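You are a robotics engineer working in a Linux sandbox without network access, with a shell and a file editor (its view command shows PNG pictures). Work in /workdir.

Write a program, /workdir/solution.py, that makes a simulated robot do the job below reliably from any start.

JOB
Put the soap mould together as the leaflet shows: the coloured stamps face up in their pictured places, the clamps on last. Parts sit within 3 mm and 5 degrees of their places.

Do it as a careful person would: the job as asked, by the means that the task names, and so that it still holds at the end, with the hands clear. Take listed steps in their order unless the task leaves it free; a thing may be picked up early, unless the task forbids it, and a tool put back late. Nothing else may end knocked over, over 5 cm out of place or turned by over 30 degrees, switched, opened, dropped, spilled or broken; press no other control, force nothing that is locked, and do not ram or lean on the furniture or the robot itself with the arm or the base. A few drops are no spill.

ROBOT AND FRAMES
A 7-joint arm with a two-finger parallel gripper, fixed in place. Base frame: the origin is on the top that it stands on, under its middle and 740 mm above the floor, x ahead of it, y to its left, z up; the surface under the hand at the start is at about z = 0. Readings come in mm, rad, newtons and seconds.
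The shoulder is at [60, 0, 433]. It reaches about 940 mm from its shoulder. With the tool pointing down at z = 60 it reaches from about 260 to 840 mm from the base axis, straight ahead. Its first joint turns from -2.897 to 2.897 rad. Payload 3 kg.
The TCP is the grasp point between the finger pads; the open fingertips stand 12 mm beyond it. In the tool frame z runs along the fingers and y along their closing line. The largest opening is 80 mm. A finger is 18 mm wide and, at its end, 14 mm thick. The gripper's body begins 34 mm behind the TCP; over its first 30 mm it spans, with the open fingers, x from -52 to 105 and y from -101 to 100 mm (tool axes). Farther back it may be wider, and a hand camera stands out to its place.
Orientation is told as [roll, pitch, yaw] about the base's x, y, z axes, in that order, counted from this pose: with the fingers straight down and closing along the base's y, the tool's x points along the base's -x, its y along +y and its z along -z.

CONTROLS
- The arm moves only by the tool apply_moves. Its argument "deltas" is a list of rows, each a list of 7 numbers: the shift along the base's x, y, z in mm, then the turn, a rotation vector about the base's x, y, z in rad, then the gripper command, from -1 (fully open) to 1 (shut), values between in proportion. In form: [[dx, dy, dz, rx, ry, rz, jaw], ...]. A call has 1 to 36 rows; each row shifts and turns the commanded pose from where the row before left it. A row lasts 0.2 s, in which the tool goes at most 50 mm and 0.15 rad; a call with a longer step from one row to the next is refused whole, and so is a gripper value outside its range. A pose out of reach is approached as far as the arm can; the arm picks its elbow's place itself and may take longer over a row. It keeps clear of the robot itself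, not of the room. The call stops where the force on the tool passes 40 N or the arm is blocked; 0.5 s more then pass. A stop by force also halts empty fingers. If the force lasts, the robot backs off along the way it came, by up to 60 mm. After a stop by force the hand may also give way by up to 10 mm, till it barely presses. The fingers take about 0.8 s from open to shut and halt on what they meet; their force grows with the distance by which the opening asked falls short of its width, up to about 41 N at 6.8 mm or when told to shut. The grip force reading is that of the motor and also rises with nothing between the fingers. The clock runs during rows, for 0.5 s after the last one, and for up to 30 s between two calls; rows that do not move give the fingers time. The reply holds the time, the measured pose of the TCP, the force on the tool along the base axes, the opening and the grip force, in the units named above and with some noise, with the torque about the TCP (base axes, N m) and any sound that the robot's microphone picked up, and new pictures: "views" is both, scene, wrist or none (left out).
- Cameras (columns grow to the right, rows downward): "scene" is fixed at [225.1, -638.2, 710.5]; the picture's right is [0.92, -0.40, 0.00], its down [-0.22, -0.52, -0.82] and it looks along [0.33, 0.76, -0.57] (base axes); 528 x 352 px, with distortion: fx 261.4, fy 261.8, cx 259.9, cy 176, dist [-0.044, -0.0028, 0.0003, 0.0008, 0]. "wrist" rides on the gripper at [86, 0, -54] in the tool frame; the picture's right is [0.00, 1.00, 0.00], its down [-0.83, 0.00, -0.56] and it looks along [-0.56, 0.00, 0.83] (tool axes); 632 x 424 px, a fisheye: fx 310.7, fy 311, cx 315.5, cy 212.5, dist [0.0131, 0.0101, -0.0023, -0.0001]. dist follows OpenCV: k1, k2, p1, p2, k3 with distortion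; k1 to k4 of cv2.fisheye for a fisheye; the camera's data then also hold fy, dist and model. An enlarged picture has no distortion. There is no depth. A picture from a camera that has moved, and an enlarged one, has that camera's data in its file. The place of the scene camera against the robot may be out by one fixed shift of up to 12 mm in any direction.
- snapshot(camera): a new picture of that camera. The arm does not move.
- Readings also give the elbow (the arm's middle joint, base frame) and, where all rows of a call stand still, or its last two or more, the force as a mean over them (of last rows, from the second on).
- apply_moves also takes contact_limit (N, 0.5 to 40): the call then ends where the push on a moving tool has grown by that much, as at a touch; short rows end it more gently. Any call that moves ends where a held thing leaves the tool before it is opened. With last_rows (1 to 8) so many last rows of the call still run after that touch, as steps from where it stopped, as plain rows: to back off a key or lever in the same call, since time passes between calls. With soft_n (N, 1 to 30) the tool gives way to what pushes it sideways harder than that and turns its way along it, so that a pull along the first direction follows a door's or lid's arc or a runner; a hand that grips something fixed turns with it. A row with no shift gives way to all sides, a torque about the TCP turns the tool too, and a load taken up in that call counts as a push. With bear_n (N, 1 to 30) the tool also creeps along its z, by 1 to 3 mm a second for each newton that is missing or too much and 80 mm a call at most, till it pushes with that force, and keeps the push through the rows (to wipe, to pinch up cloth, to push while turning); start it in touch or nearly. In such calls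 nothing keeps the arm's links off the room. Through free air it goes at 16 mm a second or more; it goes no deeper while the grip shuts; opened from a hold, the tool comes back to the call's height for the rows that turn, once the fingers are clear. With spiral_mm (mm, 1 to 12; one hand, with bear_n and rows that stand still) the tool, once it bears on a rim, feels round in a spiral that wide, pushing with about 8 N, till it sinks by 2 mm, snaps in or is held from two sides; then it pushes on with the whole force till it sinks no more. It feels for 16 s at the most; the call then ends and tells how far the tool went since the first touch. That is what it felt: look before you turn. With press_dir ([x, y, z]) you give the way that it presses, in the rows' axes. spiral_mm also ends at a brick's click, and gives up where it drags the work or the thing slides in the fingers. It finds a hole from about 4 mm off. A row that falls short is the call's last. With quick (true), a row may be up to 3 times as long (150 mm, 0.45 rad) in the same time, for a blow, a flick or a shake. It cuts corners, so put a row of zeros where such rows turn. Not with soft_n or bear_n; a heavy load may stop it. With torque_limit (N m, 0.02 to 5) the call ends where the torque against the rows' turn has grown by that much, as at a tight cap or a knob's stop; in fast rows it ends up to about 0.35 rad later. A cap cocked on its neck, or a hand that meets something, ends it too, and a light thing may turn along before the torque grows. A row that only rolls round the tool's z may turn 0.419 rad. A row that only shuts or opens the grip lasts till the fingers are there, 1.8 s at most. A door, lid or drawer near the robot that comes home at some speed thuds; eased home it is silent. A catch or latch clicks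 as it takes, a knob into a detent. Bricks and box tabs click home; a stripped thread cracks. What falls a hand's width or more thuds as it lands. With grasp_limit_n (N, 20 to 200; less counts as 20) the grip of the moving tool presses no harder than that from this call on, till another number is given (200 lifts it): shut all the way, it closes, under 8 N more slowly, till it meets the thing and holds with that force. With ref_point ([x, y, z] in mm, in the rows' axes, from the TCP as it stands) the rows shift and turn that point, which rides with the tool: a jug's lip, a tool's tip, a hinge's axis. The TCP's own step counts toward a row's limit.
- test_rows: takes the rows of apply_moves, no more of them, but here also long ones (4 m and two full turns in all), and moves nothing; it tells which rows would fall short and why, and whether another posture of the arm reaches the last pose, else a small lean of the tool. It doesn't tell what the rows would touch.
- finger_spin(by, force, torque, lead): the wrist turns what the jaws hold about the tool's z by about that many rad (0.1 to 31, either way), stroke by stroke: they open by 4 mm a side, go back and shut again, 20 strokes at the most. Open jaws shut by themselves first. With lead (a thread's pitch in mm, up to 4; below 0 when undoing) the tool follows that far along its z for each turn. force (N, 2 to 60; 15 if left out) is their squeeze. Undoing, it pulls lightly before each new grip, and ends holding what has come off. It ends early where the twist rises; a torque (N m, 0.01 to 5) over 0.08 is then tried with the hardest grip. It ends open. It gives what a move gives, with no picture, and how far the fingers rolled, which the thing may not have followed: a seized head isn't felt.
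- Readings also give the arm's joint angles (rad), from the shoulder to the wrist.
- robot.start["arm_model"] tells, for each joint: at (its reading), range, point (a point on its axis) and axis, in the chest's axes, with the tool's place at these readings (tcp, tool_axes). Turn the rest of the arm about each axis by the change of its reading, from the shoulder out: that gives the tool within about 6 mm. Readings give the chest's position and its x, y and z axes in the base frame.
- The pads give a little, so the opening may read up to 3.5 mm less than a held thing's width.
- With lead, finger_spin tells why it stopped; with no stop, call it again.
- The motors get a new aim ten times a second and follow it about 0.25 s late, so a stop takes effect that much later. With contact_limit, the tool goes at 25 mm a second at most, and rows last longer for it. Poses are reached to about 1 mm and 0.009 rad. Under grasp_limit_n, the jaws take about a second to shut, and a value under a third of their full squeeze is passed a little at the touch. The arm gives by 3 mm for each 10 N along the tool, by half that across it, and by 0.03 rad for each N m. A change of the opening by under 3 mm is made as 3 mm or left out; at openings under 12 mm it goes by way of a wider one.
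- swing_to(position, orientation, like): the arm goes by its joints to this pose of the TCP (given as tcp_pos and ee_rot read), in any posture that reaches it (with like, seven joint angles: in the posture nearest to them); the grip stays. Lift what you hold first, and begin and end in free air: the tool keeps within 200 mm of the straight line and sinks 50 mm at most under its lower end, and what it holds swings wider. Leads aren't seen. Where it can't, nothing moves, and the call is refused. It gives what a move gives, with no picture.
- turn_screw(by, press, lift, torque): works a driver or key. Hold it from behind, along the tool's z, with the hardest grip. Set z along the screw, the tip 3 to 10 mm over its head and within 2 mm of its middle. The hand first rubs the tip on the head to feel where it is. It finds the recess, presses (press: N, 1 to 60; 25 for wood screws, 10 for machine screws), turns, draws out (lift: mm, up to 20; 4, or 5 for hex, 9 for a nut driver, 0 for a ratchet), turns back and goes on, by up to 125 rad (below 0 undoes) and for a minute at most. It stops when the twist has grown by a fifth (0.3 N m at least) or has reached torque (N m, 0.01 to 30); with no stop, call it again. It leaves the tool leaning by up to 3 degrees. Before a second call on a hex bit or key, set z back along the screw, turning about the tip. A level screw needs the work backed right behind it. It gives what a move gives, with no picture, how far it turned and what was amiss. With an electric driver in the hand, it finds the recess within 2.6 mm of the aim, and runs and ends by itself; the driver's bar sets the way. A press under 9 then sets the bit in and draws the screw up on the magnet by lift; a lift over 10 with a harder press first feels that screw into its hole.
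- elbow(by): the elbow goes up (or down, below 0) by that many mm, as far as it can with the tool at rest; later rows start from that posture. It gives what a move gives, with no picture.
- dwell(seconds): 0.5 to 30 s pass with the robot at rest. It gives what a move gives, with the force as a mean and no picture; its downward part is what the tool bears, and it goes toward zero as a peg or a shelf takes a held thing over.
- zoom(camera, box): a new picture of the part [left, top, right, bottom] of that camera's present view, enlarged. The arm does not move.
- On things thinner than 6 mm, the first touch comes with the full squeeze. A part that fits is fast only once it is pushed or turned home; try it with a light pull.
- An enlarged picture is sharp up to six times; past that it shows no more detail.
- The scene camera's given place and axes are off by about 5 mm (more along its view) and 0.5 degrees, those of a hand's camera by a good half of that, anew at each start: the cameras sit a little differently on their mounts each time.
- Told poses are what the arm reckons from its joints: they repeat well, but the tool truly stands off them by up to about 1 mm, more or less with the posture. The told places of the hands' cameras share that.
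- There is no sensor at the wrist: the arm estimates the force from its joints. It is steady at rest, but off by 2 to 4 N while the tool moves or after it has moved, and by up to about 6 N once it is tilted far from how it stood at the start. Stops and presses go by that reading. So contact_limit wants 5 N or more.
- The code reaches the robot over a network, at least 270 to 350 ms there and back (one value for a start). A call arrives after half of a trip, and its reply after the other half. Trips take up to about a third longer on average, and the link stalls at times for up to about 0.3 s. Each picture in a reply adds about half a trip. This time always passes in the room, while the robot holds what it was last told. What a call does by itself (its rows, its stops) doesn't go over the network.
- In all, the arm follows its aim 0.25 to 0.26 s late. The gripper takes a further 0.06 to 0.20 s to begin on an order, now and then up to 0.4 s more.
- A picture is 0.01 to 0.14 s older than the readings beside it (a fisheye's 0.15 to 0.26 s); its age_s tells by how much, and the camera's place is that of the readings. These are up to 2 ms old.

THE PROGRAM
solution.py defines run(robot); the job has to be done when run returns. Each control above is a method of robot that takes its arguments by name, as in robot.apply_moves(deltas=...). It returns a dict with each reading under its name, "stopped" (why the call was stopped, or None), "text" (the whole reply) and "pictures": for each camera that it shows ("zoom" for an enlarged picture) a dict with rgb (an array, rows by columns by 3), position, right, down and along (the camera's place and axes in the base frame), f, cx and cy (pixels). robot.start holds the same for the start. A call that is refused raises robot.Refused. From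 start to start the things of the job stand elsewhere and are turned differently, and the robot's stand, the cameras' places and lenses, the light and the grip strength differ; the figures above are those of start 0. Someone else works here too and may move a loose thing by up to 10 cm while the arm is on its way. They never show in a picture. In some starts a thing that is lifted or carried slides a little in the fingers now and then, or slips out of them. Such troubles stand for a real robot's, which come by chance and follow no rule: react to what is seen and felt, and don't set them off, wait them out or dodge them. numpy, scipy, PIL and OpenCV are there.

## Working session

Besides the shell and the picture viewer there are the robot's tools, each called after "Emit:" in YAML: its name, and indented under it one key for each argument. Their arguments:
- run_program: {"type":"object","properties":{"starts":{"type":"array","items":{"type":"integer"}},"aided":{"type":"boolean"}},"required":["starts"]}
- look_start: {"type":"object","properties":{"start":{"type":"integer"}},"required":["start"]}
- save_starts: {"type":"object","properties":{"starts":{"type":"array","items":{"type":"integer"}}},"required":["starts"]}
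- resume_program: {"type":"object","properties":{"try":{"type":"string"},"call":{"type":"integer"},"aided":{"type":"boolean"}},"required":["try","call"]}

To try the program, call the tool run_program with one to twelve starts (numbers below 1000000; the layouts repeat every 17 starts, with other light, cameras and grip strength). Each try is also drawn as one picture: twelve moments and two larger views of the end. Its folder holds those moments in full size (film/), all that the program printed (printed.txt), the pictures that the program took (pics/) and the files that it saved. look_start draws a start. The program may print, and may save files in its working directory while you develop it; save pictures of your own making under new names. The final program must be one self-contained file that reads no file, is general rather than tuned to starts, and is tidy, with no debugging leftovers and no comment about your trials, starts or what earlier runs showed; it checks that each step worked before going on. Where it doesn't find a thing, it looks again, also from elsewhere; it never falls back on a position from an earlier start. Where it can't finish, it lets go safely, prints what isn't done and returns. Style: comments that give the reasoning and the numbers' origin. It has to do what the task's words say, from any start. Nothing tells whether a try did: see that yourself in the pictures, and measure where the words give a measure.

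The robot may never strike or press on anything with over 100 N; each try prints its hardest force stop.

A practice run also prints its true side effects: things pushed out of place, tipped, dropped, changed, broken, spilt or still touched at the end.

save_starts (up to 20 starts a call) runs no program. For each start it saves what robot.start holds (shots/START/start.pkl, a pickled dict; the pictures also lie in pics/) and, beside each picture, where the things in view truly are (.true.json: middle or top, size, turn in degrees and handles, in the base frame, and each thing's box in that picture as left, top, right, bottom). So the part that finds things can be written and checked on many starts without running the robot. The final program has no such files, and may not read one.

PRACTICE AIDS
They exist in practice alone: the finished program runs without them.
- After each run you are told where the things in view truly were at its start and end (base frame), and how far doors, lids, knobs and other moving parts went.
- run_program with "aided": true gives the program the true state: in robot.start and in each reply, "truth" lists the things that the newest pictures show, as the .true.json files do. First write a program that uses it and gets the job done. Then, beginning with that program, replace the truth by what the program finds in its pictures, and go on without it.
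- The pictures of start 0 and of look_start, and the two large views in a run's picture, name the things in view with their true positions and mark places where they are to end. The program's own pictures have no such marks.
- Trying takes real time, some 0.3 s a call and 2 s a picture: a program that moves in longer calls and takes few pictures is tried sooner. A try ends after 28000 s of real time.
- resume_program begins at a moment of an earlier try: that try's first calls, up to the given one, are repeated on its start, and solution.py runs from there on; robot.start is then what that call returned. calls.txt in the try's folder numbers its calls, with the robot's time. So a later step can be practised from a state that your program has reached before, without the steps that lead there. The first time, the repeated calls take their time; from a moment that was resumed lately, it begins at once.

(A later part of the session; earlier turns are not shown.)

View /workdir/tmp/sc1.png

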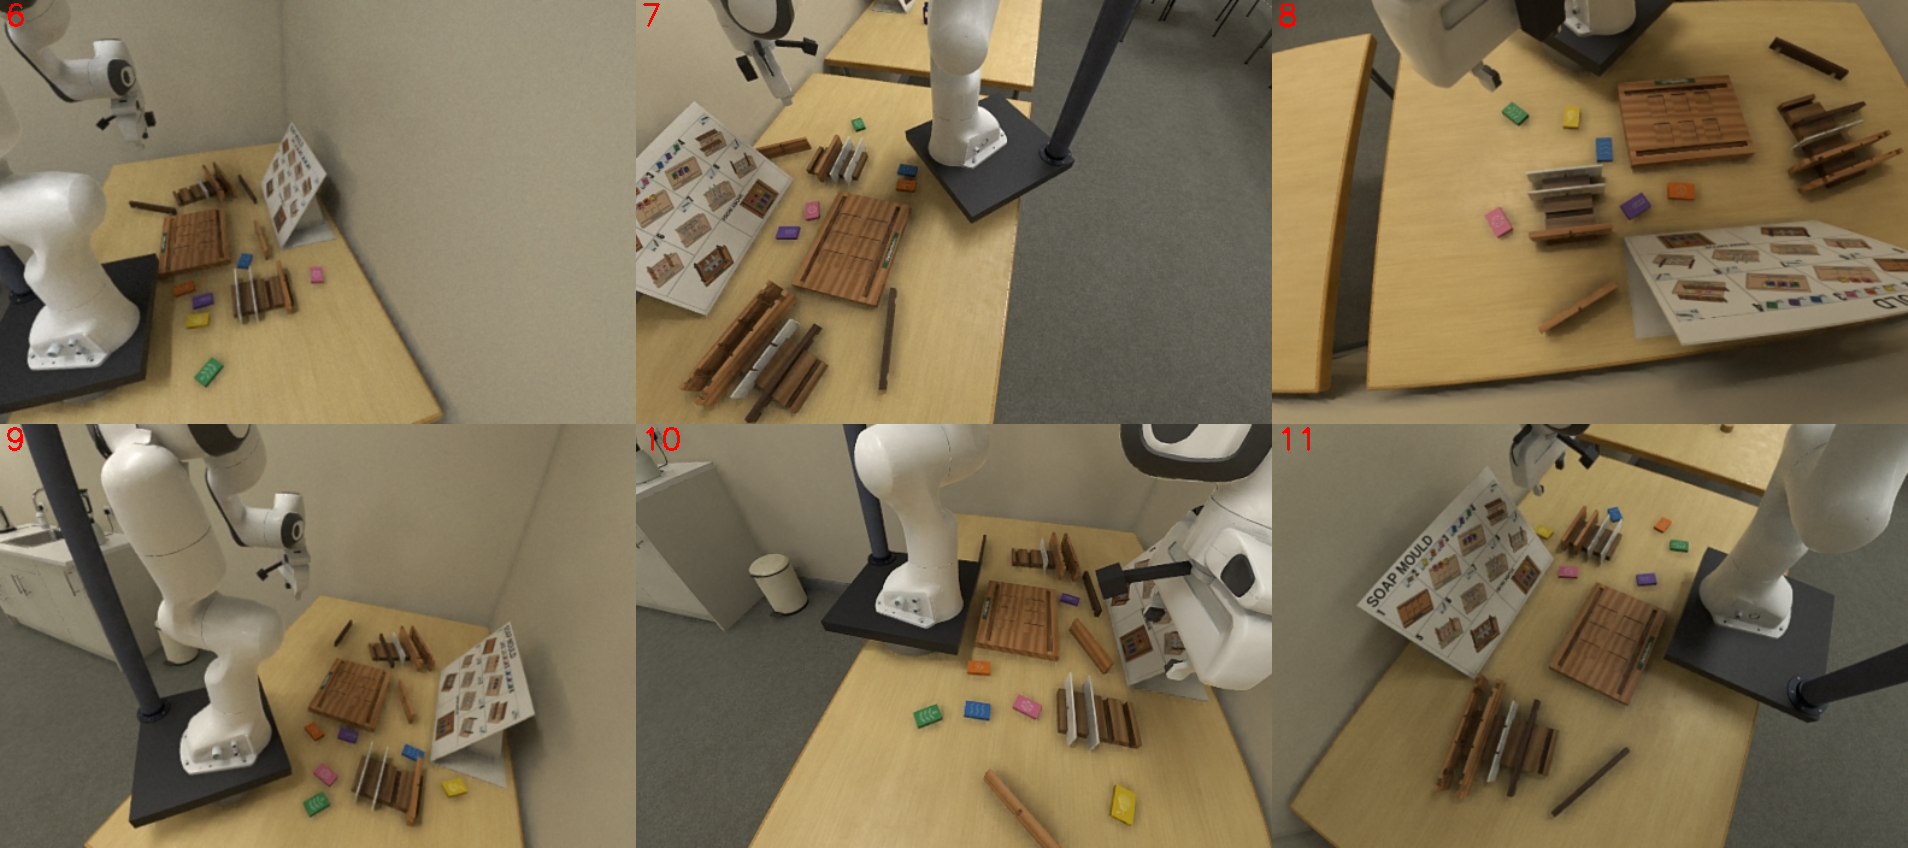

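View /workdir/tmp/sc2.png

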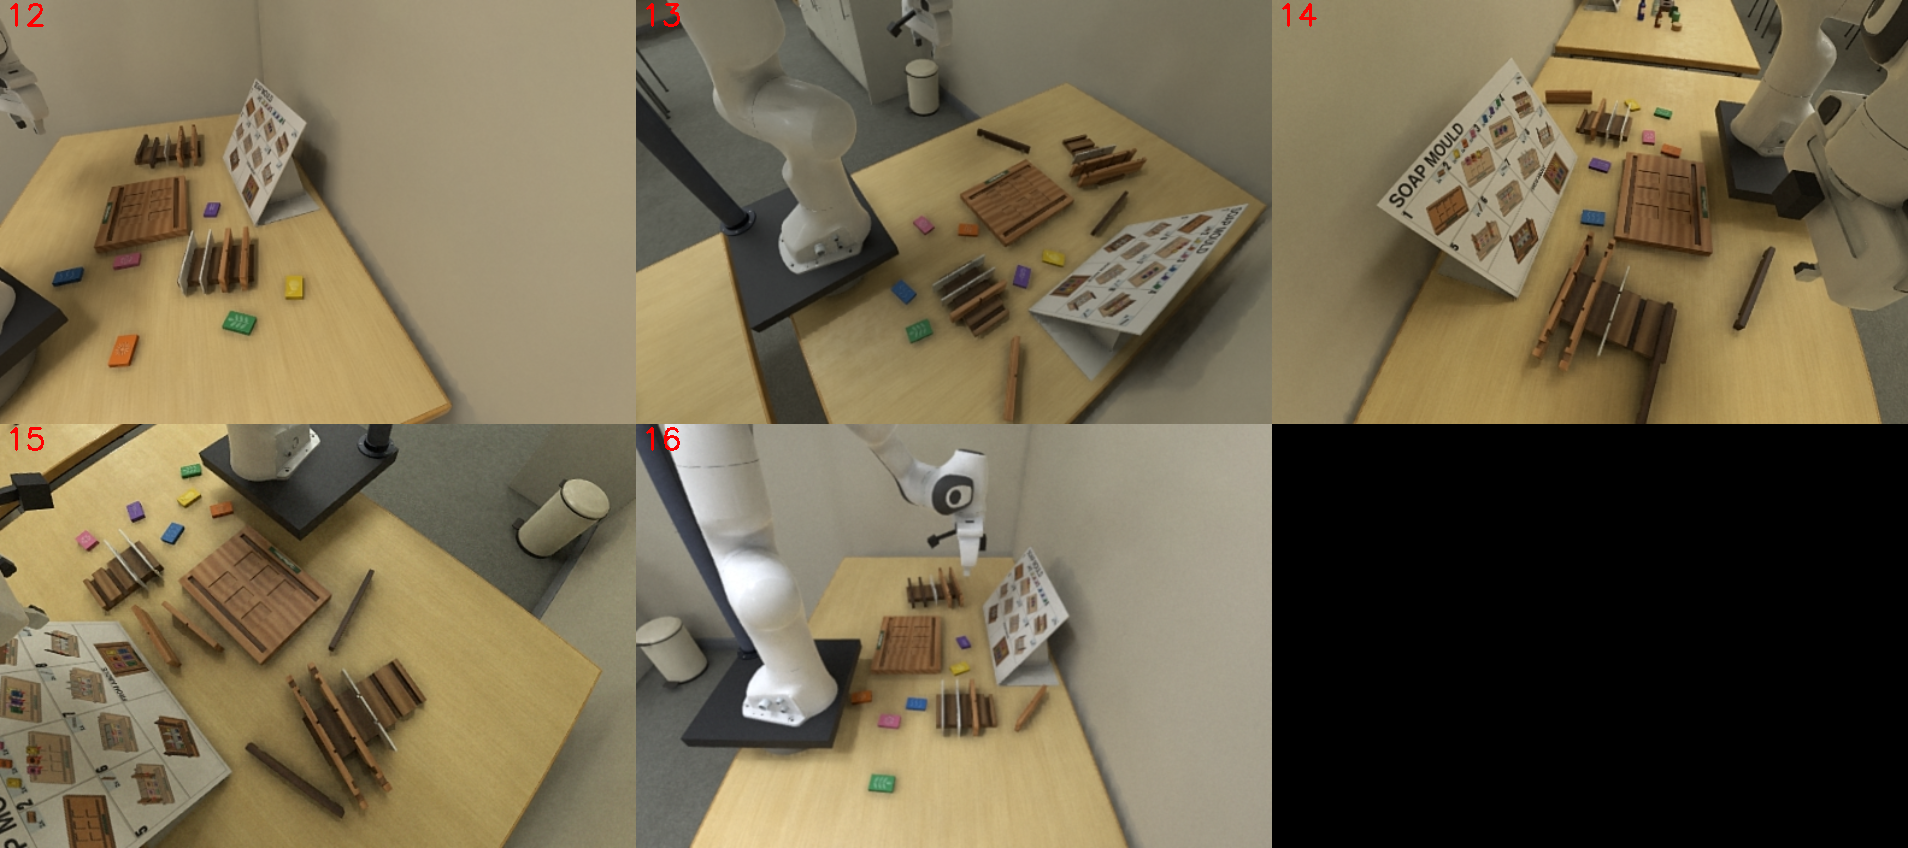

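```bash
cd /workdir; cat > tmp/lib0.py <<'E'
import numpy as np, cv2, pickle, json
from scipy.spatial.transform import Rotation as Rot
R0=np.diag([-1.,1,-1])
class Arm:
    def __init__(s,robot):
        s.r=robot; s.last=robot.start; s.p=np.array(robot.start['tcp_pos'],float)
        s.R=Rot.from_euler('xyz',robot.start['ee_rot']).as_matrix(); s.jaw=-1
    def go(s,p,yaw=0,pitch=0,roll=0,jaw=None,views='none',**k):
        if jaw is not None: s.jaw=jaw
        R=(Rot.from_euler('z',yaw)*Rot.from_euler('y',pitch)*Rot.from_euler('x',roll)).as_matrix()
        d=np.array(p,float)-s.p; rv=Rot.from_matrix(R@s.R.T).as_rotvec()
        n=int(max(1,np.ceil(np.linalg.norm(d)/40),np.ceil(np.linalg.norm(rv)/.14)))
        rows=[[*(d/n),*(rv/n),s.jaw]]*n+[[0]*6+[s.jaw]]*2
        rows=[[float(x) for x in r] for r in rows]
        s.last=s.r.apply_moves(deltas=rows,views=views,**k); s.p=np.array(p,float); s.R=R
        print(s.last['text'])
        return s.last
def save(name,pic):
    pickle.dump(pic,open(name+'.pkl','wb'))
E
cat tmp/lib0.py > solution.py; cat >> solution.py <<'E'
def run(robot):
    a=Arm(robot)
    print(robot.start.get('truth'))
    r=a.go([400,403,330],0,-0.35,views='both')
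    print(r.keys())
    z=robot.zoom(camera='wrist',box=[160,60,470,270])
    print(z['text']); print({k:(v if k!='rgb' else v.shape) for k,v in z['pictures']['zoom'].items()})
    for j in range(2):
        for i in range(3):
            z=robot.zoom(camera='wrist',box=[130+i*125,60+j*110,130+i*125+135,60+j*110+120])
            print({k:(v if k!='rgb' else v.shape) for k,v in z['pictures']['zoom'].items()})
E
```

```text
(no output)
```

Emit:
run_program:
  starts: [4]
  aided: true

```text
start 4: the program ran to its end; ended at 6 s after 8 calls; force stops 0; side effects: none; picture: runs/003_start4/film.png
truly, at the start (base frame, mm): pink soap stamp middle [458.0, 260.0, 6.0], turned 46.0 degrees; orange soap stamp middle [464.0, 468.0, 6.0], turned -120.0 degrees; yellow soap stamp middle [362.0, -15.0, 6.0], turned -82.0 degrees; green soap stamp middle [207.0, 156.0, 6.0], turned -95.0 degrees; purple soap stamp middle [292.0, 157.0, 6.0], turned 55.0 degrees; blue soap stamp middle [199.0, 96.0, 6.0], turned -94.0 degrees; dark mould clamp middle [216.0, 766.0, 14.0], turned 109.0 degrees; dark mould clamp middle [350.0, 690.0, 20.0], turned -87.0 degrees; long divider middle [398.0, 692.0, 29.0], turned -87.0 degrees; mould side middle [446.0, 695.0, 33.0], turned -87.0 degrees; mould side middle [494.0, 697.0, 33.0], turned 93.0 degrees; short divider middle [374.0, 113.0, 29.0], turned -86.0 degrees; short divider middle [416.0, 116.0, 29.0], turned -86.0 degrees; mould end middle [632.0, 33.0, 23.0], turned 95.0 degrees; mould end middle [500.0, 122.0, 29.0], turned -86.0 degrees; leaflet middle [634.0, 403.0, 133.0], turned -93.0 degrees
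truly, at the end (base frame, mm): pink soap stamp middle [458.0, 260.0, 6.0], turned 46.0 degrees; orange soap stamp middle [464.0, 468.0, 6.0], turned -120.0 degrees; yellow soap stamp middle [362.0, -15.0, 6.0], turned -82.0 degrees; green soap stamp middle [207.0, 156.0, 6.0], turned -95.0 degrees; purple soap stamp middle [292.0, 157.0, 6.0], turned 55.0 degrees; blue soap stamp middle [199.0, 96.0, 6.0], turned -94.0 degrees; dark mould clamp middle [216.0, 766.0, 14.0], turned 109.0 degrees; dark mould clamp middle [350.0, 690.0, 20.0], turned -87.0 degrees; long divider middle [398.0, 692.0, 29.0], turned -87.0 degrees; mould side middle [446.0, 695.0, 33.0], turned -87.0 degrees; mould side middle [494.0, 697.0, 33.0], turned 93.0 degrees; short divider middle [374.0, 113.0, 29.0], turned -86.0 degrees; short divider middle [416.0, 116.0, 29.0], turned -86.0 degrees; mould end middle [632.0, 33.0, 23.0], turned 95.0 degrees; mould end middle [500.0, 122.0, 29.0], turned -86.0 degrees; leaflet middle [634.0, 403.0, 133.0], turned -93.0 degrees
0.1, -0.02]
width: 80.0
gripper_force: 0.1
joint angles: [0.679, 0.009, 0.229, 2.402, -0.524, 0.574, 1.326]
elbow: [113.0, 66.9, 748.0]
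joints allow a turn about the tool's z of: [0.698, -4.887]
chest position: [0.1, -0.2, 432.9]
chest axes: [[1.0, 0.0001, 0.0], [-0.0001, 1.0, 0.0], [0.0, 0.0, 1.0]]
dict_keys(['stopped', 'text', 't', 'tcp_pos', 'ee_rot', 'ft_force', 'mean force', 'wrist_torque', 'width', 'gripper_force', 'joint angles', 'elbow', "joints allow a turn about the tool's z of", 'chest position', 'chest axes', 'truth', 'pictures'])
1.72 times; it has an f, cx and cy of its own
{'position': array([300.1, 403.3, 351.9]), 'right': array([-5.e-04,  1.e+00,  5.e-04]), 'down': array([ 5.866e-01, -1.000e-04,  8.099e-01]), 'along': array([ 8.099e-01,  7.000e-04, -5.866e-01]), 'f': 533.0, 'cx': 317.0, 'cy': 416.9, 'age_s': 0.183, 'rgb': (632, 632, 3)}
{'position': array([300.1, 403.2, 351.9]), 'right': array([-5.e-04,  1.e+00,  4.e-04]), 'down': array([ 5.866e-01, -1.000e-04,  8.099e-01]), 'along': array([ 8.099e-01,  7.000e-04, -5.866e-01]), 'f': 1095.7, 'cx': 811.9, 'cy': 707.2, 'age_s': 0.202, 'rgb': (632, 632, 3)}
{'position': array([300.1, 403.2, 351.9]), 'right': array([-5.e-04,  1.e+00,  4.e-04]), 'down': array([ 5.866e-01, -1.000e-04,  8.099e-01]), 'along': array([ 8.099e-01,  7.000e-04, -5.866e-01]), 'f': 1318.4, 'cx': 282.0, 'cy': 742.6, 'age_s': 0.185, 'rgb': (632, 632, 3)}
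{'position': array([300.1, 403.2, 351.9]), 'right': array([-5.e-04,  1.e+00,  4.e-04]), 'down': array([ 5.866e-01, -1.000e-04,  8.099e-01]), 'along': array([ 8.099e-01,  7.000e-04, -5.866e-01]), 'f': 1045.5, 'cx': -221.1, 'cy': 697.0, 'age_s': 0.172, 'rgb': (632, 632, 3)}
{'position': array([300.1, 403.2, 351.9]), 'right': array([-6.e-04,  1.e+00,  4.e-04]), 'down': array([ 5.866e-01, -1.000e-04,  8.099e-01]), 'along': array([ 8.099e-01,  7.000e-04, -5.866e-01]), 'f': 1199.8, 'cx': 828.5, 'cy': 236.2, 'age_s': 0.178, 'rgb': (632, 632, 3)}
{'position': array([300.1, 403.2, 351.9]), 'right': array([-6.e-04,  1.e+00,  4.e-04]), 'down': array([ 5.866e-01, -1.000e-04,  8.099e-01]), 'along': array([ 8.099e-01,  7.000e-04, -5.866e-01]), 'f': 1403.4, 'cx': 282.0, 'cy': 232.2, 'age_s': 0.198, 'rgb': (632, 632, 3)}
{'position': array([300.1, 403.2, 351.9]), 'right': array([-6.e-04,  1.e+00,  4.e-04]), 'down': array([ 5.866e-01, -1.000e-04,  8.099e-01]), 'along': array([ 8.099e-01,  7.000e-04, -5.866e-01]), 'f': 1153.8, 'cx': -243.5, 'cy': 237.5, 'age_s': 0.171, 'rgb': (632, 632, 3)}
```

```bash
cd /workdir; ls -R runs/003_start4; cat runs/003_start4/calls.txt; head -c 1500 runs/003_start4/printed.txt
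```

```text
runs/003_start4:
calls.txt
film
film.png
pics
printed.txt
solution.py

runs/003_start4/film:
00_0s.png
01_0s.png
02_0s.png
03_2s.png
04_2s.png
05_2s.png
06_2s.png
07_2s.png
08_2s.png
09_6s.png
10_6s.png
11_6s.png

runs/003_start4/pics:
000_scene.json
000_scene.png
000_wrist.json
000_wrist.png
001_scene.json
001_scene.png
001_wrist.json
001_wrist.png
002_zoom.json
002_zoom.png
003_zoom.json
003_zoom.png
004_zoom.json
004_zoom.png
005_zoom.json
005_zoom.png
006_zoom.json
006_zoom.png
007_zoom.json
007_zoom.png
008_zoom.json
008_zoom.png
1 1.7 s apply_moves
2 2.4 s zoom
3 2.9 s zoom
4 3.5 s zoom
5 4.0 s zoom
6 4.5 s zoom
7 5.0 s zoom
8 5.6 s zoom
[{'name': 'pink soap stamp', 'centre': [458.0, 260.0, 6.0], 'size': [36.0, 56.0, 11.0], 'yaw': 46.0, 'tilt': 0, 'foot_top_z': [0.0, 11.0]}, {'name': 'orange soap stamp', 'centre': [464.0, 468.0, 6.0], 'size': [36.0, 56.0, 11.0], 'yaw': -120.0, 'tilt': 0, 'foot_top_z': [0.0, 11.0]}, {'name': 'yellow soap stamp', 'centre': [362.0, -15.0, 6.0], 'size': [36.0, 56.0, 11.0], 'yaw': -82.0, 'tilt': 0, 'foot_top_z': [0.0, 11.0]}, {'name': 'green soap stamp', 'centre': [207.0, 156.0, 6.0], 'size': [36.0, 56.0, 11.0], 'yaw': -95.0, 'tilt': 0, 'foot_top_z': [0.0, 11.0]}, {'name': 'purple soap stamp', 'centre': [292.0, 157.0, 6.0], 'size': [36.0, 56.0, 11.0], 'yaw': 55.0, 'tilt': 0, 'foot_top_z': [0.0, 11.0]}, {'name': 'blue soap stamp', 'centre': [199.0, 96.0, 6.0], 'size': [36.0, 56.0, 11.0], 'yaw': -94.0, 'tilt': 0, 'foot_top_z': [0.0, 11.0]}, {'name': 'dark mould clamp', 'centre': [216.0, 766.0, 14.0], 'size': [208.0, 12.0, 28.0], 'yaw': 109.0, 'tilt': 0, 'foot_top_z': [0.0, 28.0]}, {'name': 'dark mould clamp', 'centre': [350.0, 690.0, 20.0], 'size': [208.0, 12.0, 28.0], 'yaw': -87.0, 'tilt': 0, 'foot_top_z': [6.0, 34.0]}, {'name':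 'long divider', 'centre': [398.0, 692.0, 29.0], 'size': [172.0, 4.0, 46.0], 'yaw': -87.0, 'tilt': 0, 'foot_top_z': [6.0, 52.0]}, {'name': 'mould side', 'centre': [446.0, 695.0, 33.0], 'size': [254.0, 12.0, 54.0], 'yaw': -87.0, 'tilt': 0, 'foot_top_z': [6.0, 60.0]}, {'name': 'mould side', 'centre': [494.0, 697.0, 33.0], 'size': [254.0, 12.0, 54.0], 'yaw': 93
```

View /workdir/runs/003_start4/film.png

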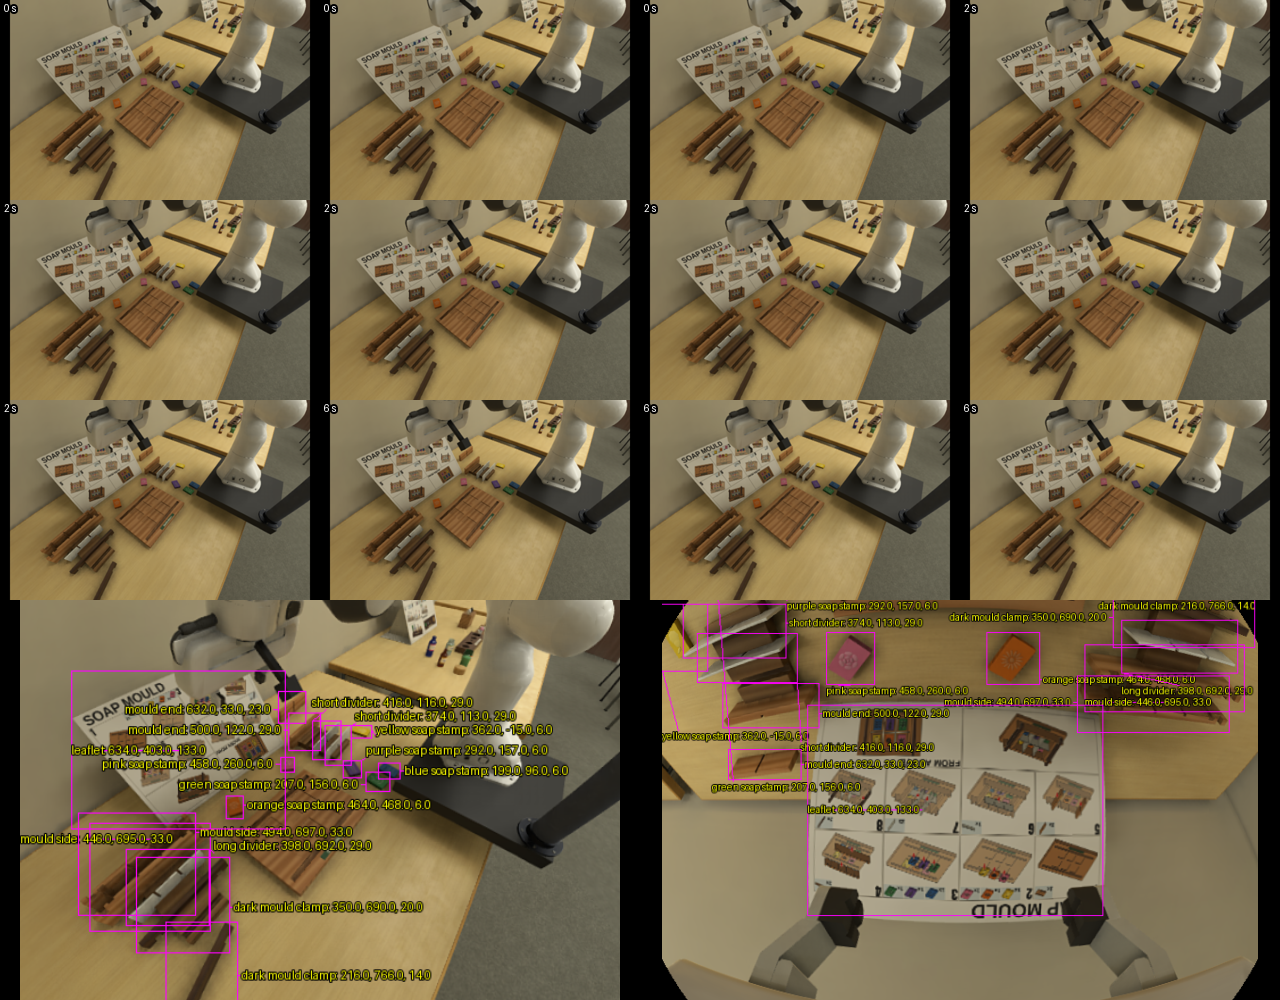

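```bash
cd /workdir; python3 - <<'E'
import cv2,numpy as np
ims=[cv2.imread(f'runs/003_start4/pics/00{i}_zoom.png') for i in range(3,9)]
m=np.vstack([np.hstack(ims[:3]),np.hstack(ims[3:])])[::-1,::-1]
cv2.imwrite('tmp/a.png',m)
E
```

```text
(no output)
```

View /workdir/tmp/a.png

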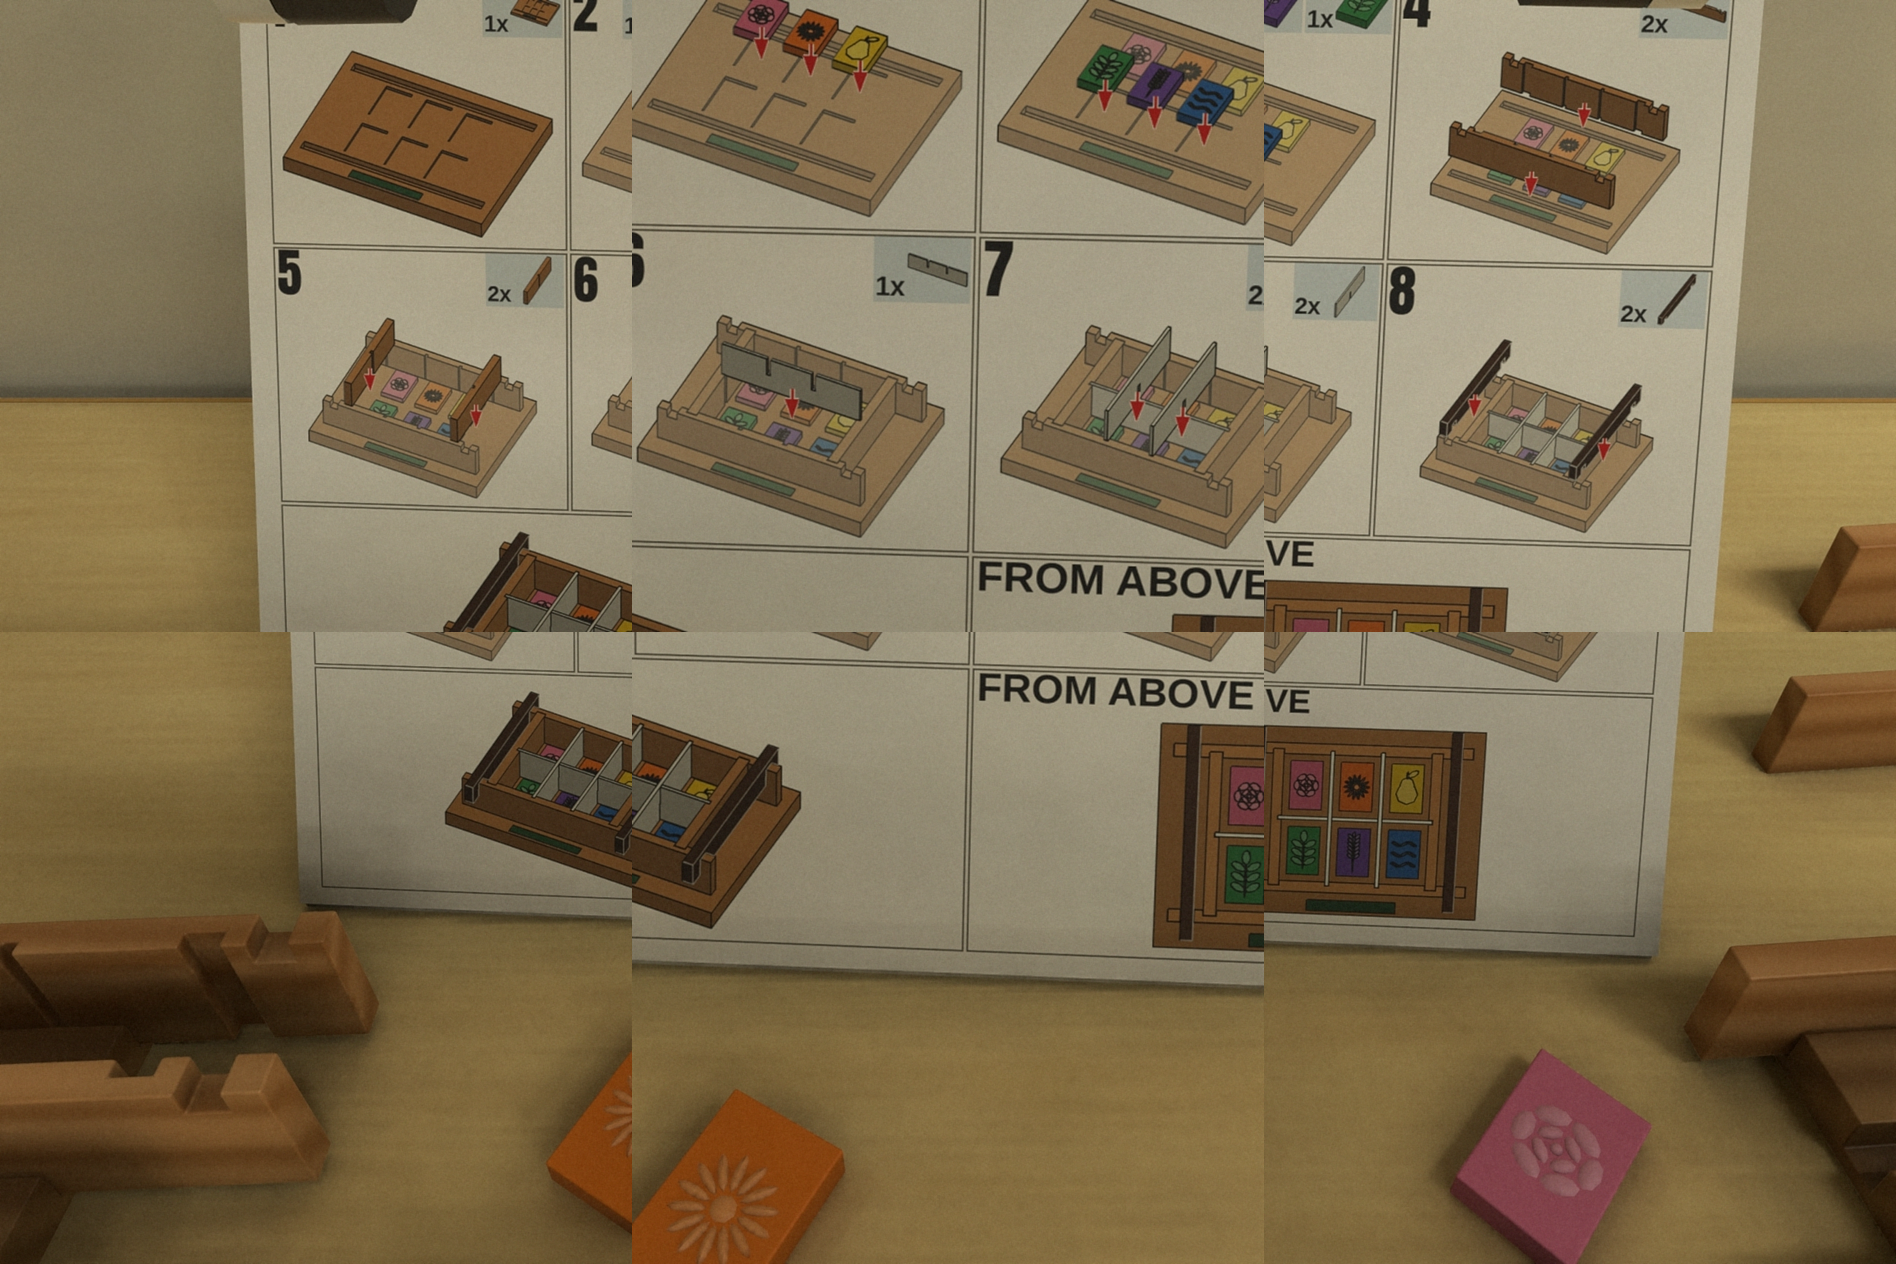

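```bash
cd /workdir; cat >> tmp/lib0.py <<'E'
def cam_go(a,target,dist,yaw,tilt,views='none'):
    # camera axis passes through target, tilt = angle of the view from straight down (toward yaw direction)
    d=np.array([np.sin(tilt)*np.cos(yaw),np.sin(tilt)*np.sin(yaw),-np.cos(tilt)])
    c=np.array(target)-dist*d
    pitch=np.radians(34.2)-tilt
    R=(Rot.from_euler('z',yaw)*Rot.from_euler('y',pitch)).as_matrix()@R0
    p=c-R@np.array([86,0,-54.])
    return a.go(p,yaw,pitch,views=views)
def zc(robot,cx,cy,h):
    return robot.zoom(camera='wrist',box=[int(cx-h),int(cy-h),int(cx+h),int(cy+h)])
E
cat tmp/lib0.py | sed "s/print(s.last\['text'\])/print(s.last['stopped'],s.last['tcp_pos'],s.last['ee_rot'])/" > solution.py; cat >> solution.py <<'E'
def run(robot):
    a=Arm(robot); D=np.radians
    cam_go(a,[449,46,24],330,D(-45),D(10),'wrist')
    zc(robot,316,212,150)
    for dx in(-65,65):
        for dy in(-55,55): zc(robot,316+dx,212+dy,70)
    cam_go(a,[449,46,24],300,D(-45),D(50),'wrist')
    zc(robot,316,212,150)
    for dx in(-65,65): zc(robot,316+dx,212,70)
    a.go([480,100,300],0)
    cam_go(a,[705,155,30],300,D(36),D(25),'wrist')
    zc(robot,316,212,150)
    zc(robot,380,212,90)
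    cam_go(a,[705,155,30],300,D(-30),D(45),'wrist')
    zc(robot,316,212,150)
    zc(robot,316,240,80)
    a.go([480,0,300],0)
    cam_go(a,[360,-240,30],300,D(-45),D(45),'wrist')
    zc(robot,316,212,130)
    cam_go(a,[360,-240,30],300,D(-100),D(45),'wrist')
    zc(robot,316,212,130)
E
```

```text
(no output)
```

Emit:
run_program:
  starts: [2]
  aided: true

```text
start 2: the program ran to its end; ended at 30 s after 22 calls; force stops 0; side effects: none; picture: runs/004_start2/film.png
truly, at the start (base frame, mm): pink soap stamp middle [544.0, -109.0, 6.0], turned 136.0 degrees; orange soap stamp middle [213.0, 45.0, 6.0], turned -164.0 degrees; yellow soap stamp middle [251.0, -49.0, 6.0], turned -2.0 degrees; green soap stamp middle [280.0, -192.0, 6.0], turned 48.0 degrees; purple soap stamp middle [259.0, -367.0, 6.0], turned -166.0 degrees; blue soap stamp middle [197.0, -147.0, 6.0], turned -147.0 degrees; dark mould clamp middle [648.0, 232.0, 20.0], turned -144.0 degrees; dark mould clamp middle [676.0, 193.0, 20.0], turned -144.0 degrees; long divider middle [705.0, 155.0, 29.0], turned -144.0 degrees; mould side middle [733.0, 116.0, 33.0], turned -144.0 degrees; mould side middle [762.0, 78.0, 33.0], turned 36.0 degrees; short divider middle [329.0, -237.0, 29.0], turned -135.0 degrees; short divider middle [359.0, -267.0, 29.0], turned -135.0 degrees; mould end middle [398.0, -154.0, 23.0], turned -41.0 degrees; mould end middle [472.0, -436.0, 23.0], turned -31.0 degrees; soap mould base middle [449.0, 46.0, 12.0], turned -135.0 degrees
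truly, at the end (base frame, mm): pink soap stamp middle [544.0, -109.0, 6.0], turned 136.0 degrees; orange soap stamp middle [213.0, 45.0, 6.0], turned -164.0 degrees; yellow soap stamp middle [251.0, -49.0, 6.0], turned -2.0 degrees; green soap stamp middle [280.0, -192.0, 6.0], turned 48.0 degrees; purple soap stamp middle [259.0, -367.0, 6.0], turned -166.0 degrees; blue soap stamp middle [197.0, -147.0, 6.0], turned -147.0 degrees; long divider middle [705.0, 155.0, 29.0], turned -144.0 degrees; mould side middle [733.0, 116.0, 33.0], turned -144.0 degrees; mould side middle [762.0, 78.0, 33.0], turned 36.0 degrees; short divider middle [329.0, -237.0, 29.0], turned -135.0 degrees; short divider middle [359.0, -267.0, 29.0], turned -135.0 degrees; mould end middle [398.0, -154.0, 23.0], turned -41.0 degrees; mould end middle [472.0, -436.0, 23.0], turned -31.0 degrees; soap mould base middle [449.0, 46.0, 12.0], turned -135.0 degrees; slotted rest middle [373.0, -281.0, 10.0], turned -135.0 degrees; leaflet middle [728.0, -172.0, 133.0], turned -137.0 degrees
None [448.0, 46.4, 264.1] [0.003, 0.424, -0.784]
None [355.7, 139.8, 188.5] [0.0, -0.275, -0.789]
None [480.1, 100.0, 299.4] [0.0, -0.003, 0.0]
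None [663.9, 126.0, 234.4] [0.0, 0.161, 0.63]
None [603.2, 214.0, 205.4] [0.004, -0.19, -0.527]
None [480.1, 0.3, 299.9] [0.0, 0.003, 0.002]
None [314.7, -130.0, 220.9] [-0.016, -0.154, -0.646]
None [417.9, -97.4, 221.0] [-0.012, -0.157, -1.606]
```

```bash
cd /workdir; ls runs/004_start2/pics | grep png | tr '\n' ' '; cat > tmp/mont.py <<'E'
import cv2,numpy as np,sys,glob
# usage: mont.py out cols size [r] files...
out,cols,size=sys.argv[1],int(sys.argv[2]),int(sys.argv[3]); fs=sys.argv[4:]
rot=fs[0]=='r'
if rot: fs=fs[1:]
ims=[]
for f in fs:
    a=cv2.imread(f)
    if rot: a=a[::-1,::-1]
    s=size/max(a.shape[:2]); a=cv2.resize(a,None,fx=s,fy=s,interpolation=cv2.INTER_AREA if s<1 else cv2.INTER_CUBIC)
    a=a.copy(); cv2.putText(a,f.split('/')[-1][:-4],(3,14),0,.5,(0,0,255),1)
    ims.append(a)
H=max(a.shape[0] for a in ims); W=max(a.shape[1] for a in ims)
ims=[cv2.copyMakeBorder(a,0,H-a.shape[0],0,W-a.shape[1],0) for a in ims]
while len(ims)%cols: ims.append(ims[0]*0)
cv2.imwrite(out,np.vstack([np.hstack(ims[i:i+cols]) for i in range(0,len(ims),cols)]))
E
P=runs/004_start2/pics; python3 tmp/mont.py tmp/a.png 3 632 r $P/002_zoom.png $P/003_zoom.png $P/006_zoom.png $P/008_zoom.png $P/009_zoom.png $P/010_zoom.png;  python3 tmp/mont.py tmp/b.png 3 632 r $(ls $P/*zoom.png | tail -6)
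```

```text
000_scene.png 000_wrist.png 001_wrist.png 002_zoom.png 003_zoom.png 004_zoom.png 005_zoom.png 006_zoom.png 007_wrist.png 009_zoom.png 010_zoom.png 011_zoom.png 013_wrist.png 015_zoom.png 016_zoom.png 017_wrist.png 018_zoom.png 019_zoom.png 022_wrist.png 023_zoom.png 024_wrist.png 026_zoom.png [ WARN:0@0.059] global loadsave.cpp:275 findDecoder imread_('runs/004_start2/pics/008_zoom.png'): can't open/read file: check file path/integrity
Traceback (most recent call last):
  File "/workdir/tmp/mont.py", line 9, in <module>
    if rot: a=a[::-1,::-1]
              ~^^^^^^^^^^^
TypeError: 'NoneType' object is not subscriptable
```

View /workdir/tmp/a.png

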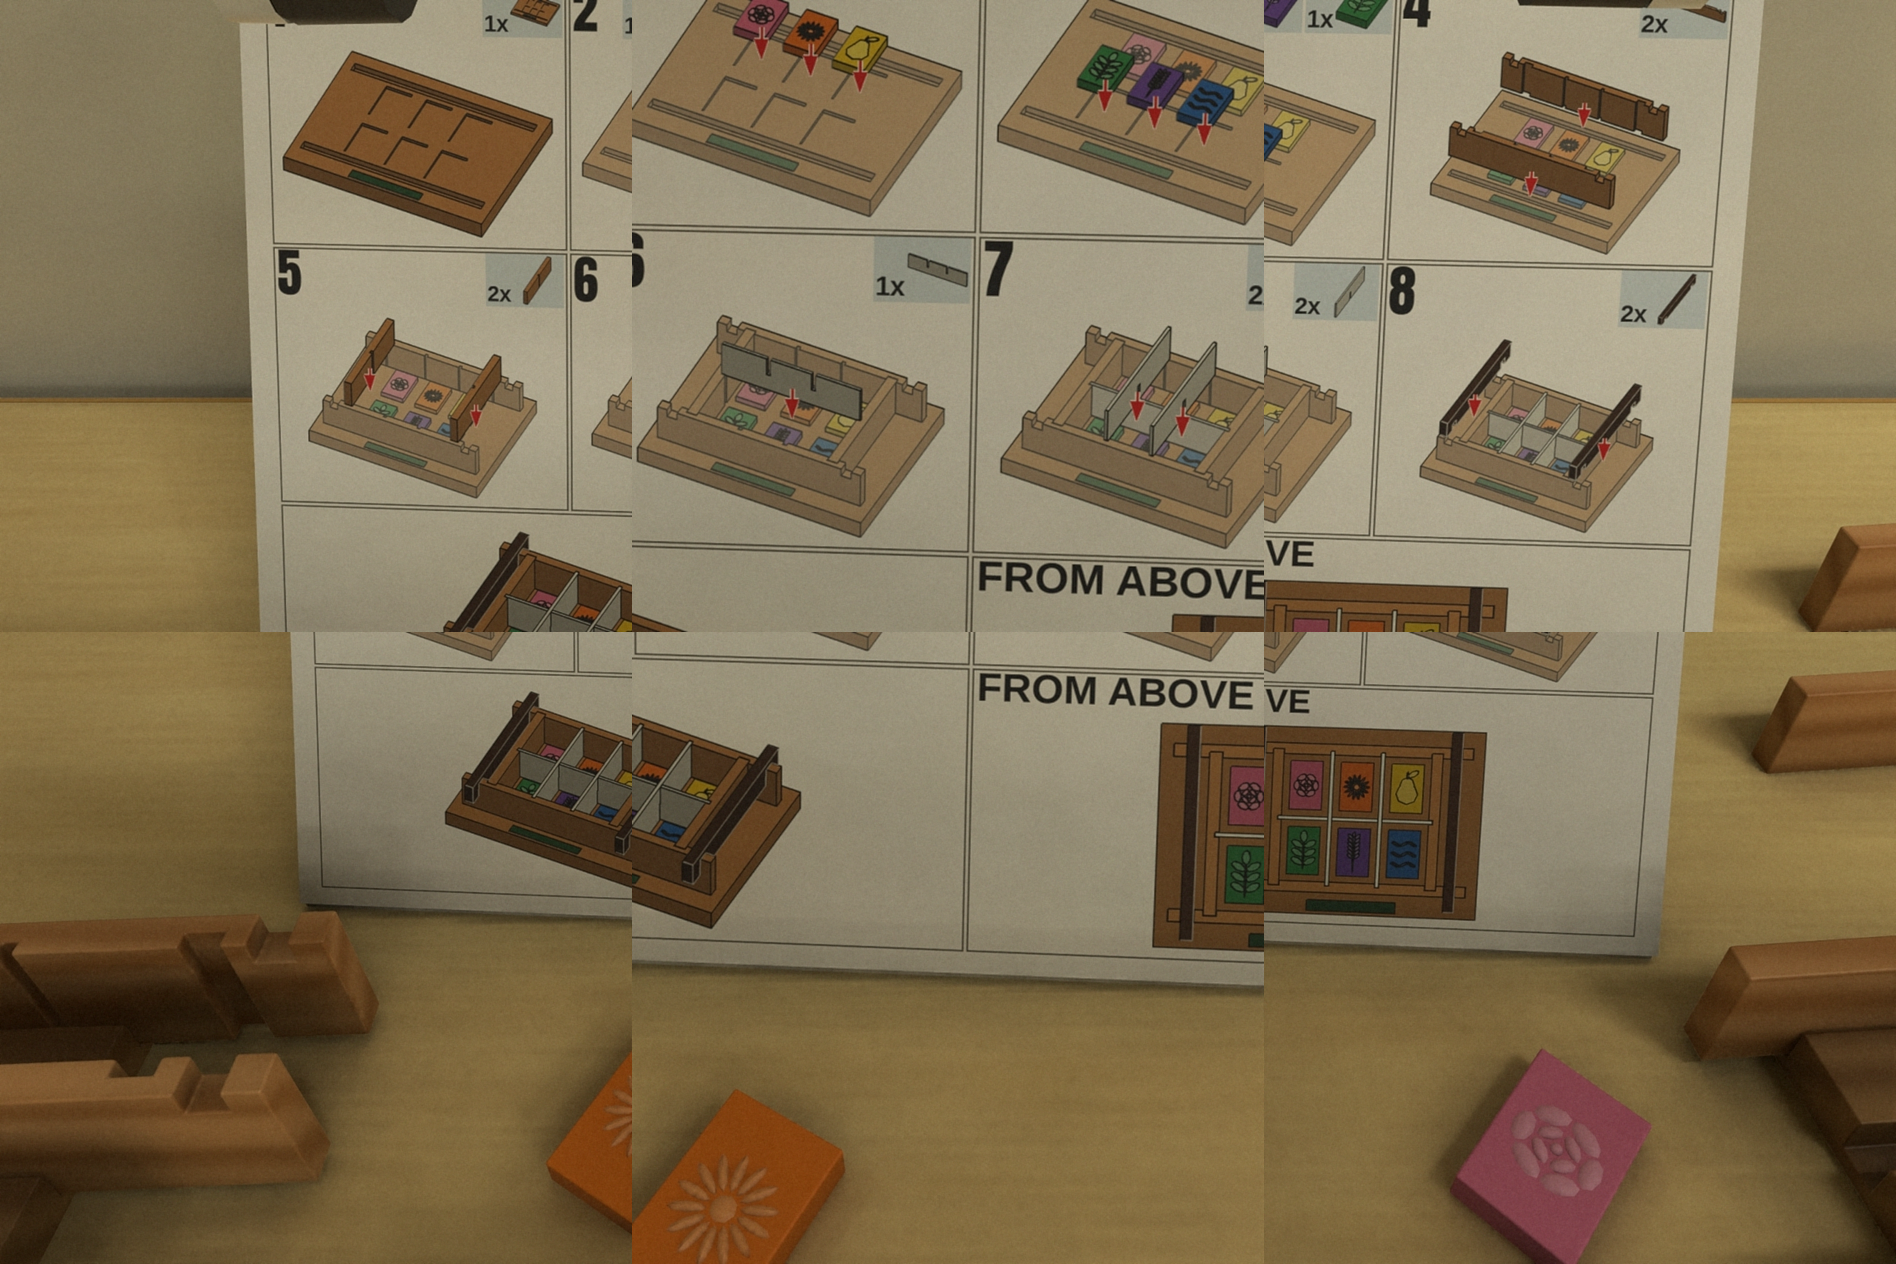

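View /workdir/tmp/b.png

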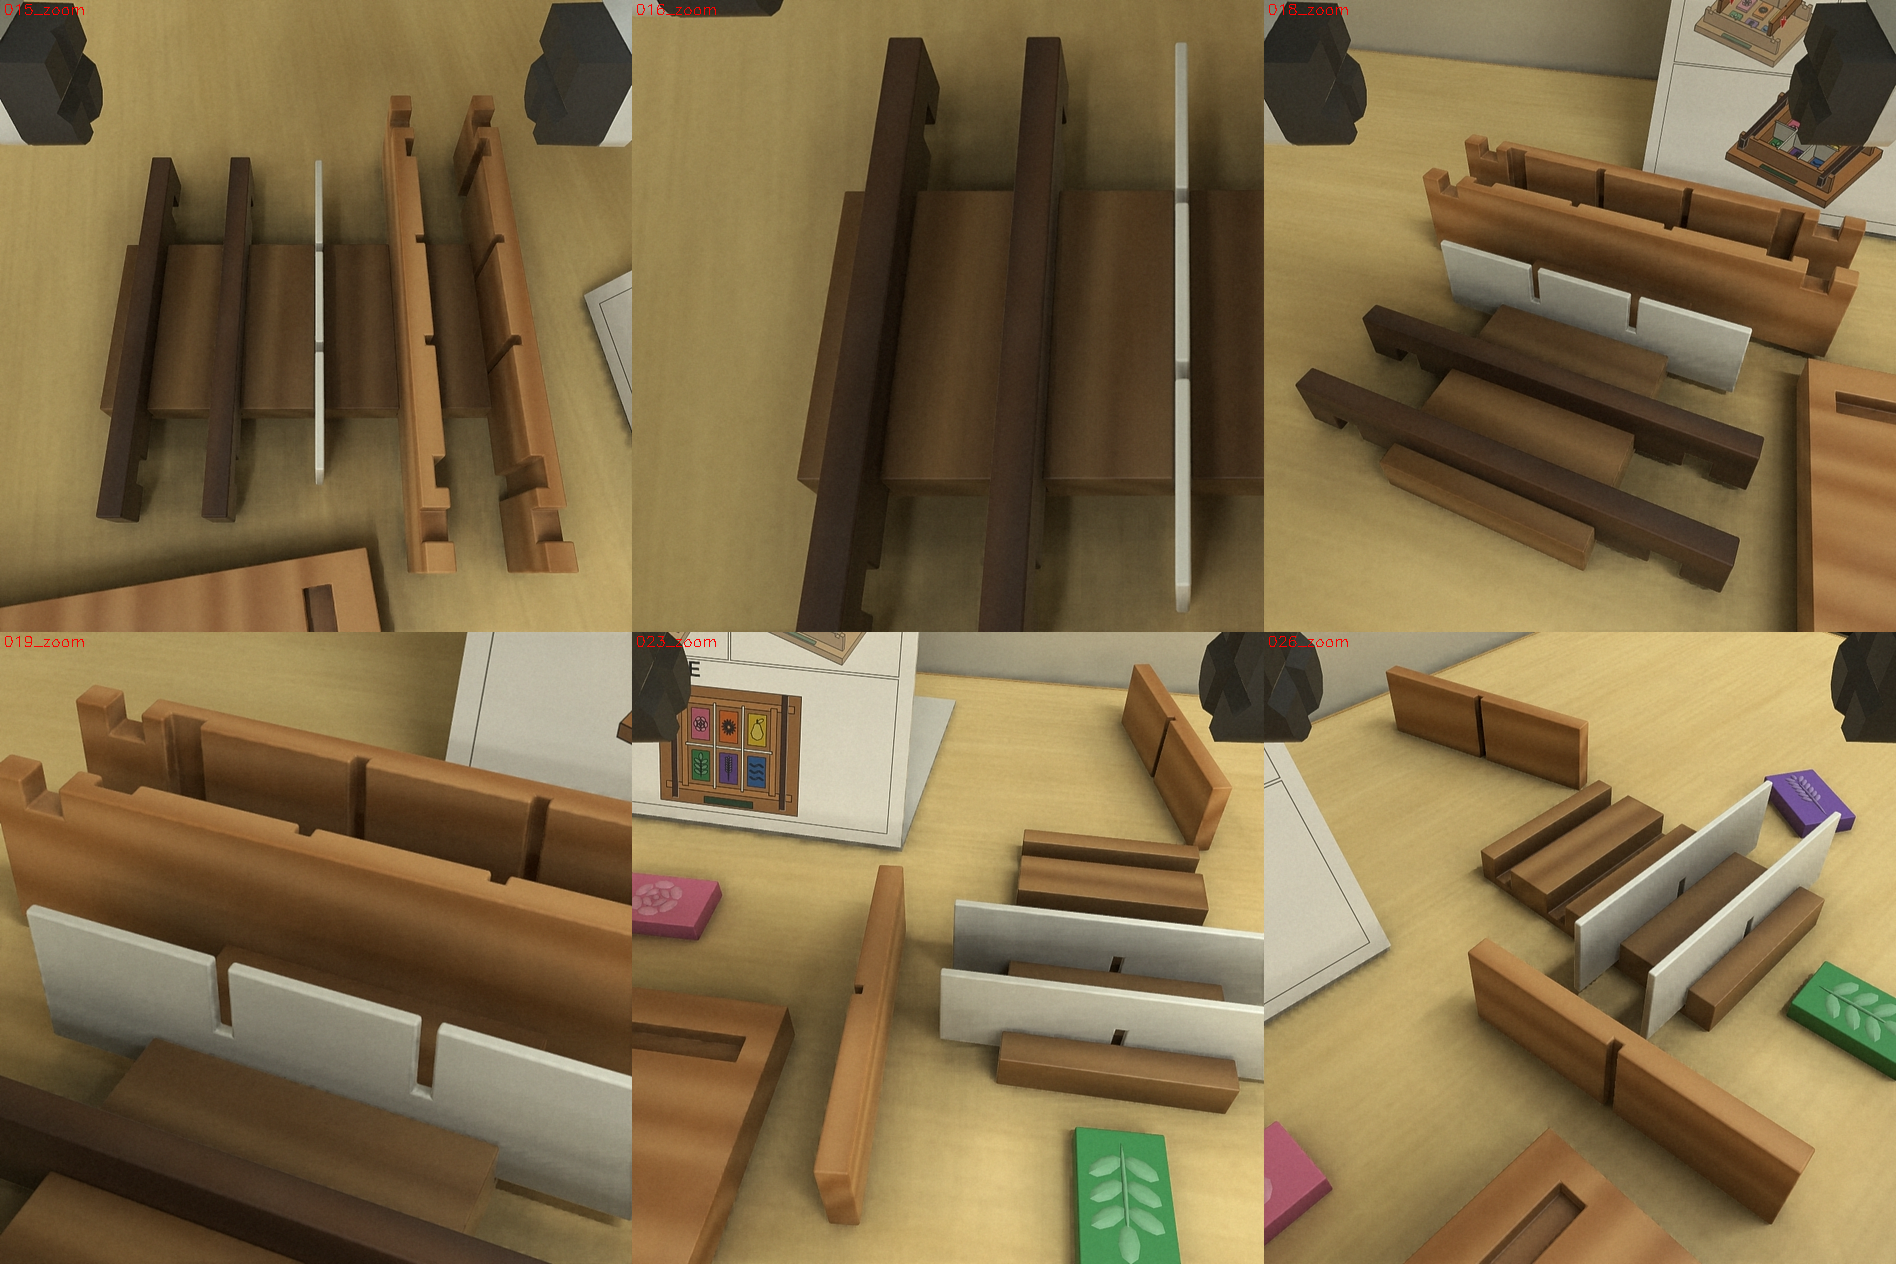

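```bash
cd /workdir; P=runs/004_start2/pics; python3 tmp/mont.py tmp/a.png 3 632 r $P/002_zoom.png $P/003_zoom.png $P/006_zoom.png $P/009_zoom.png $P/010_zoom.png $P/011_zoom.png
```

```text
(no output)
```

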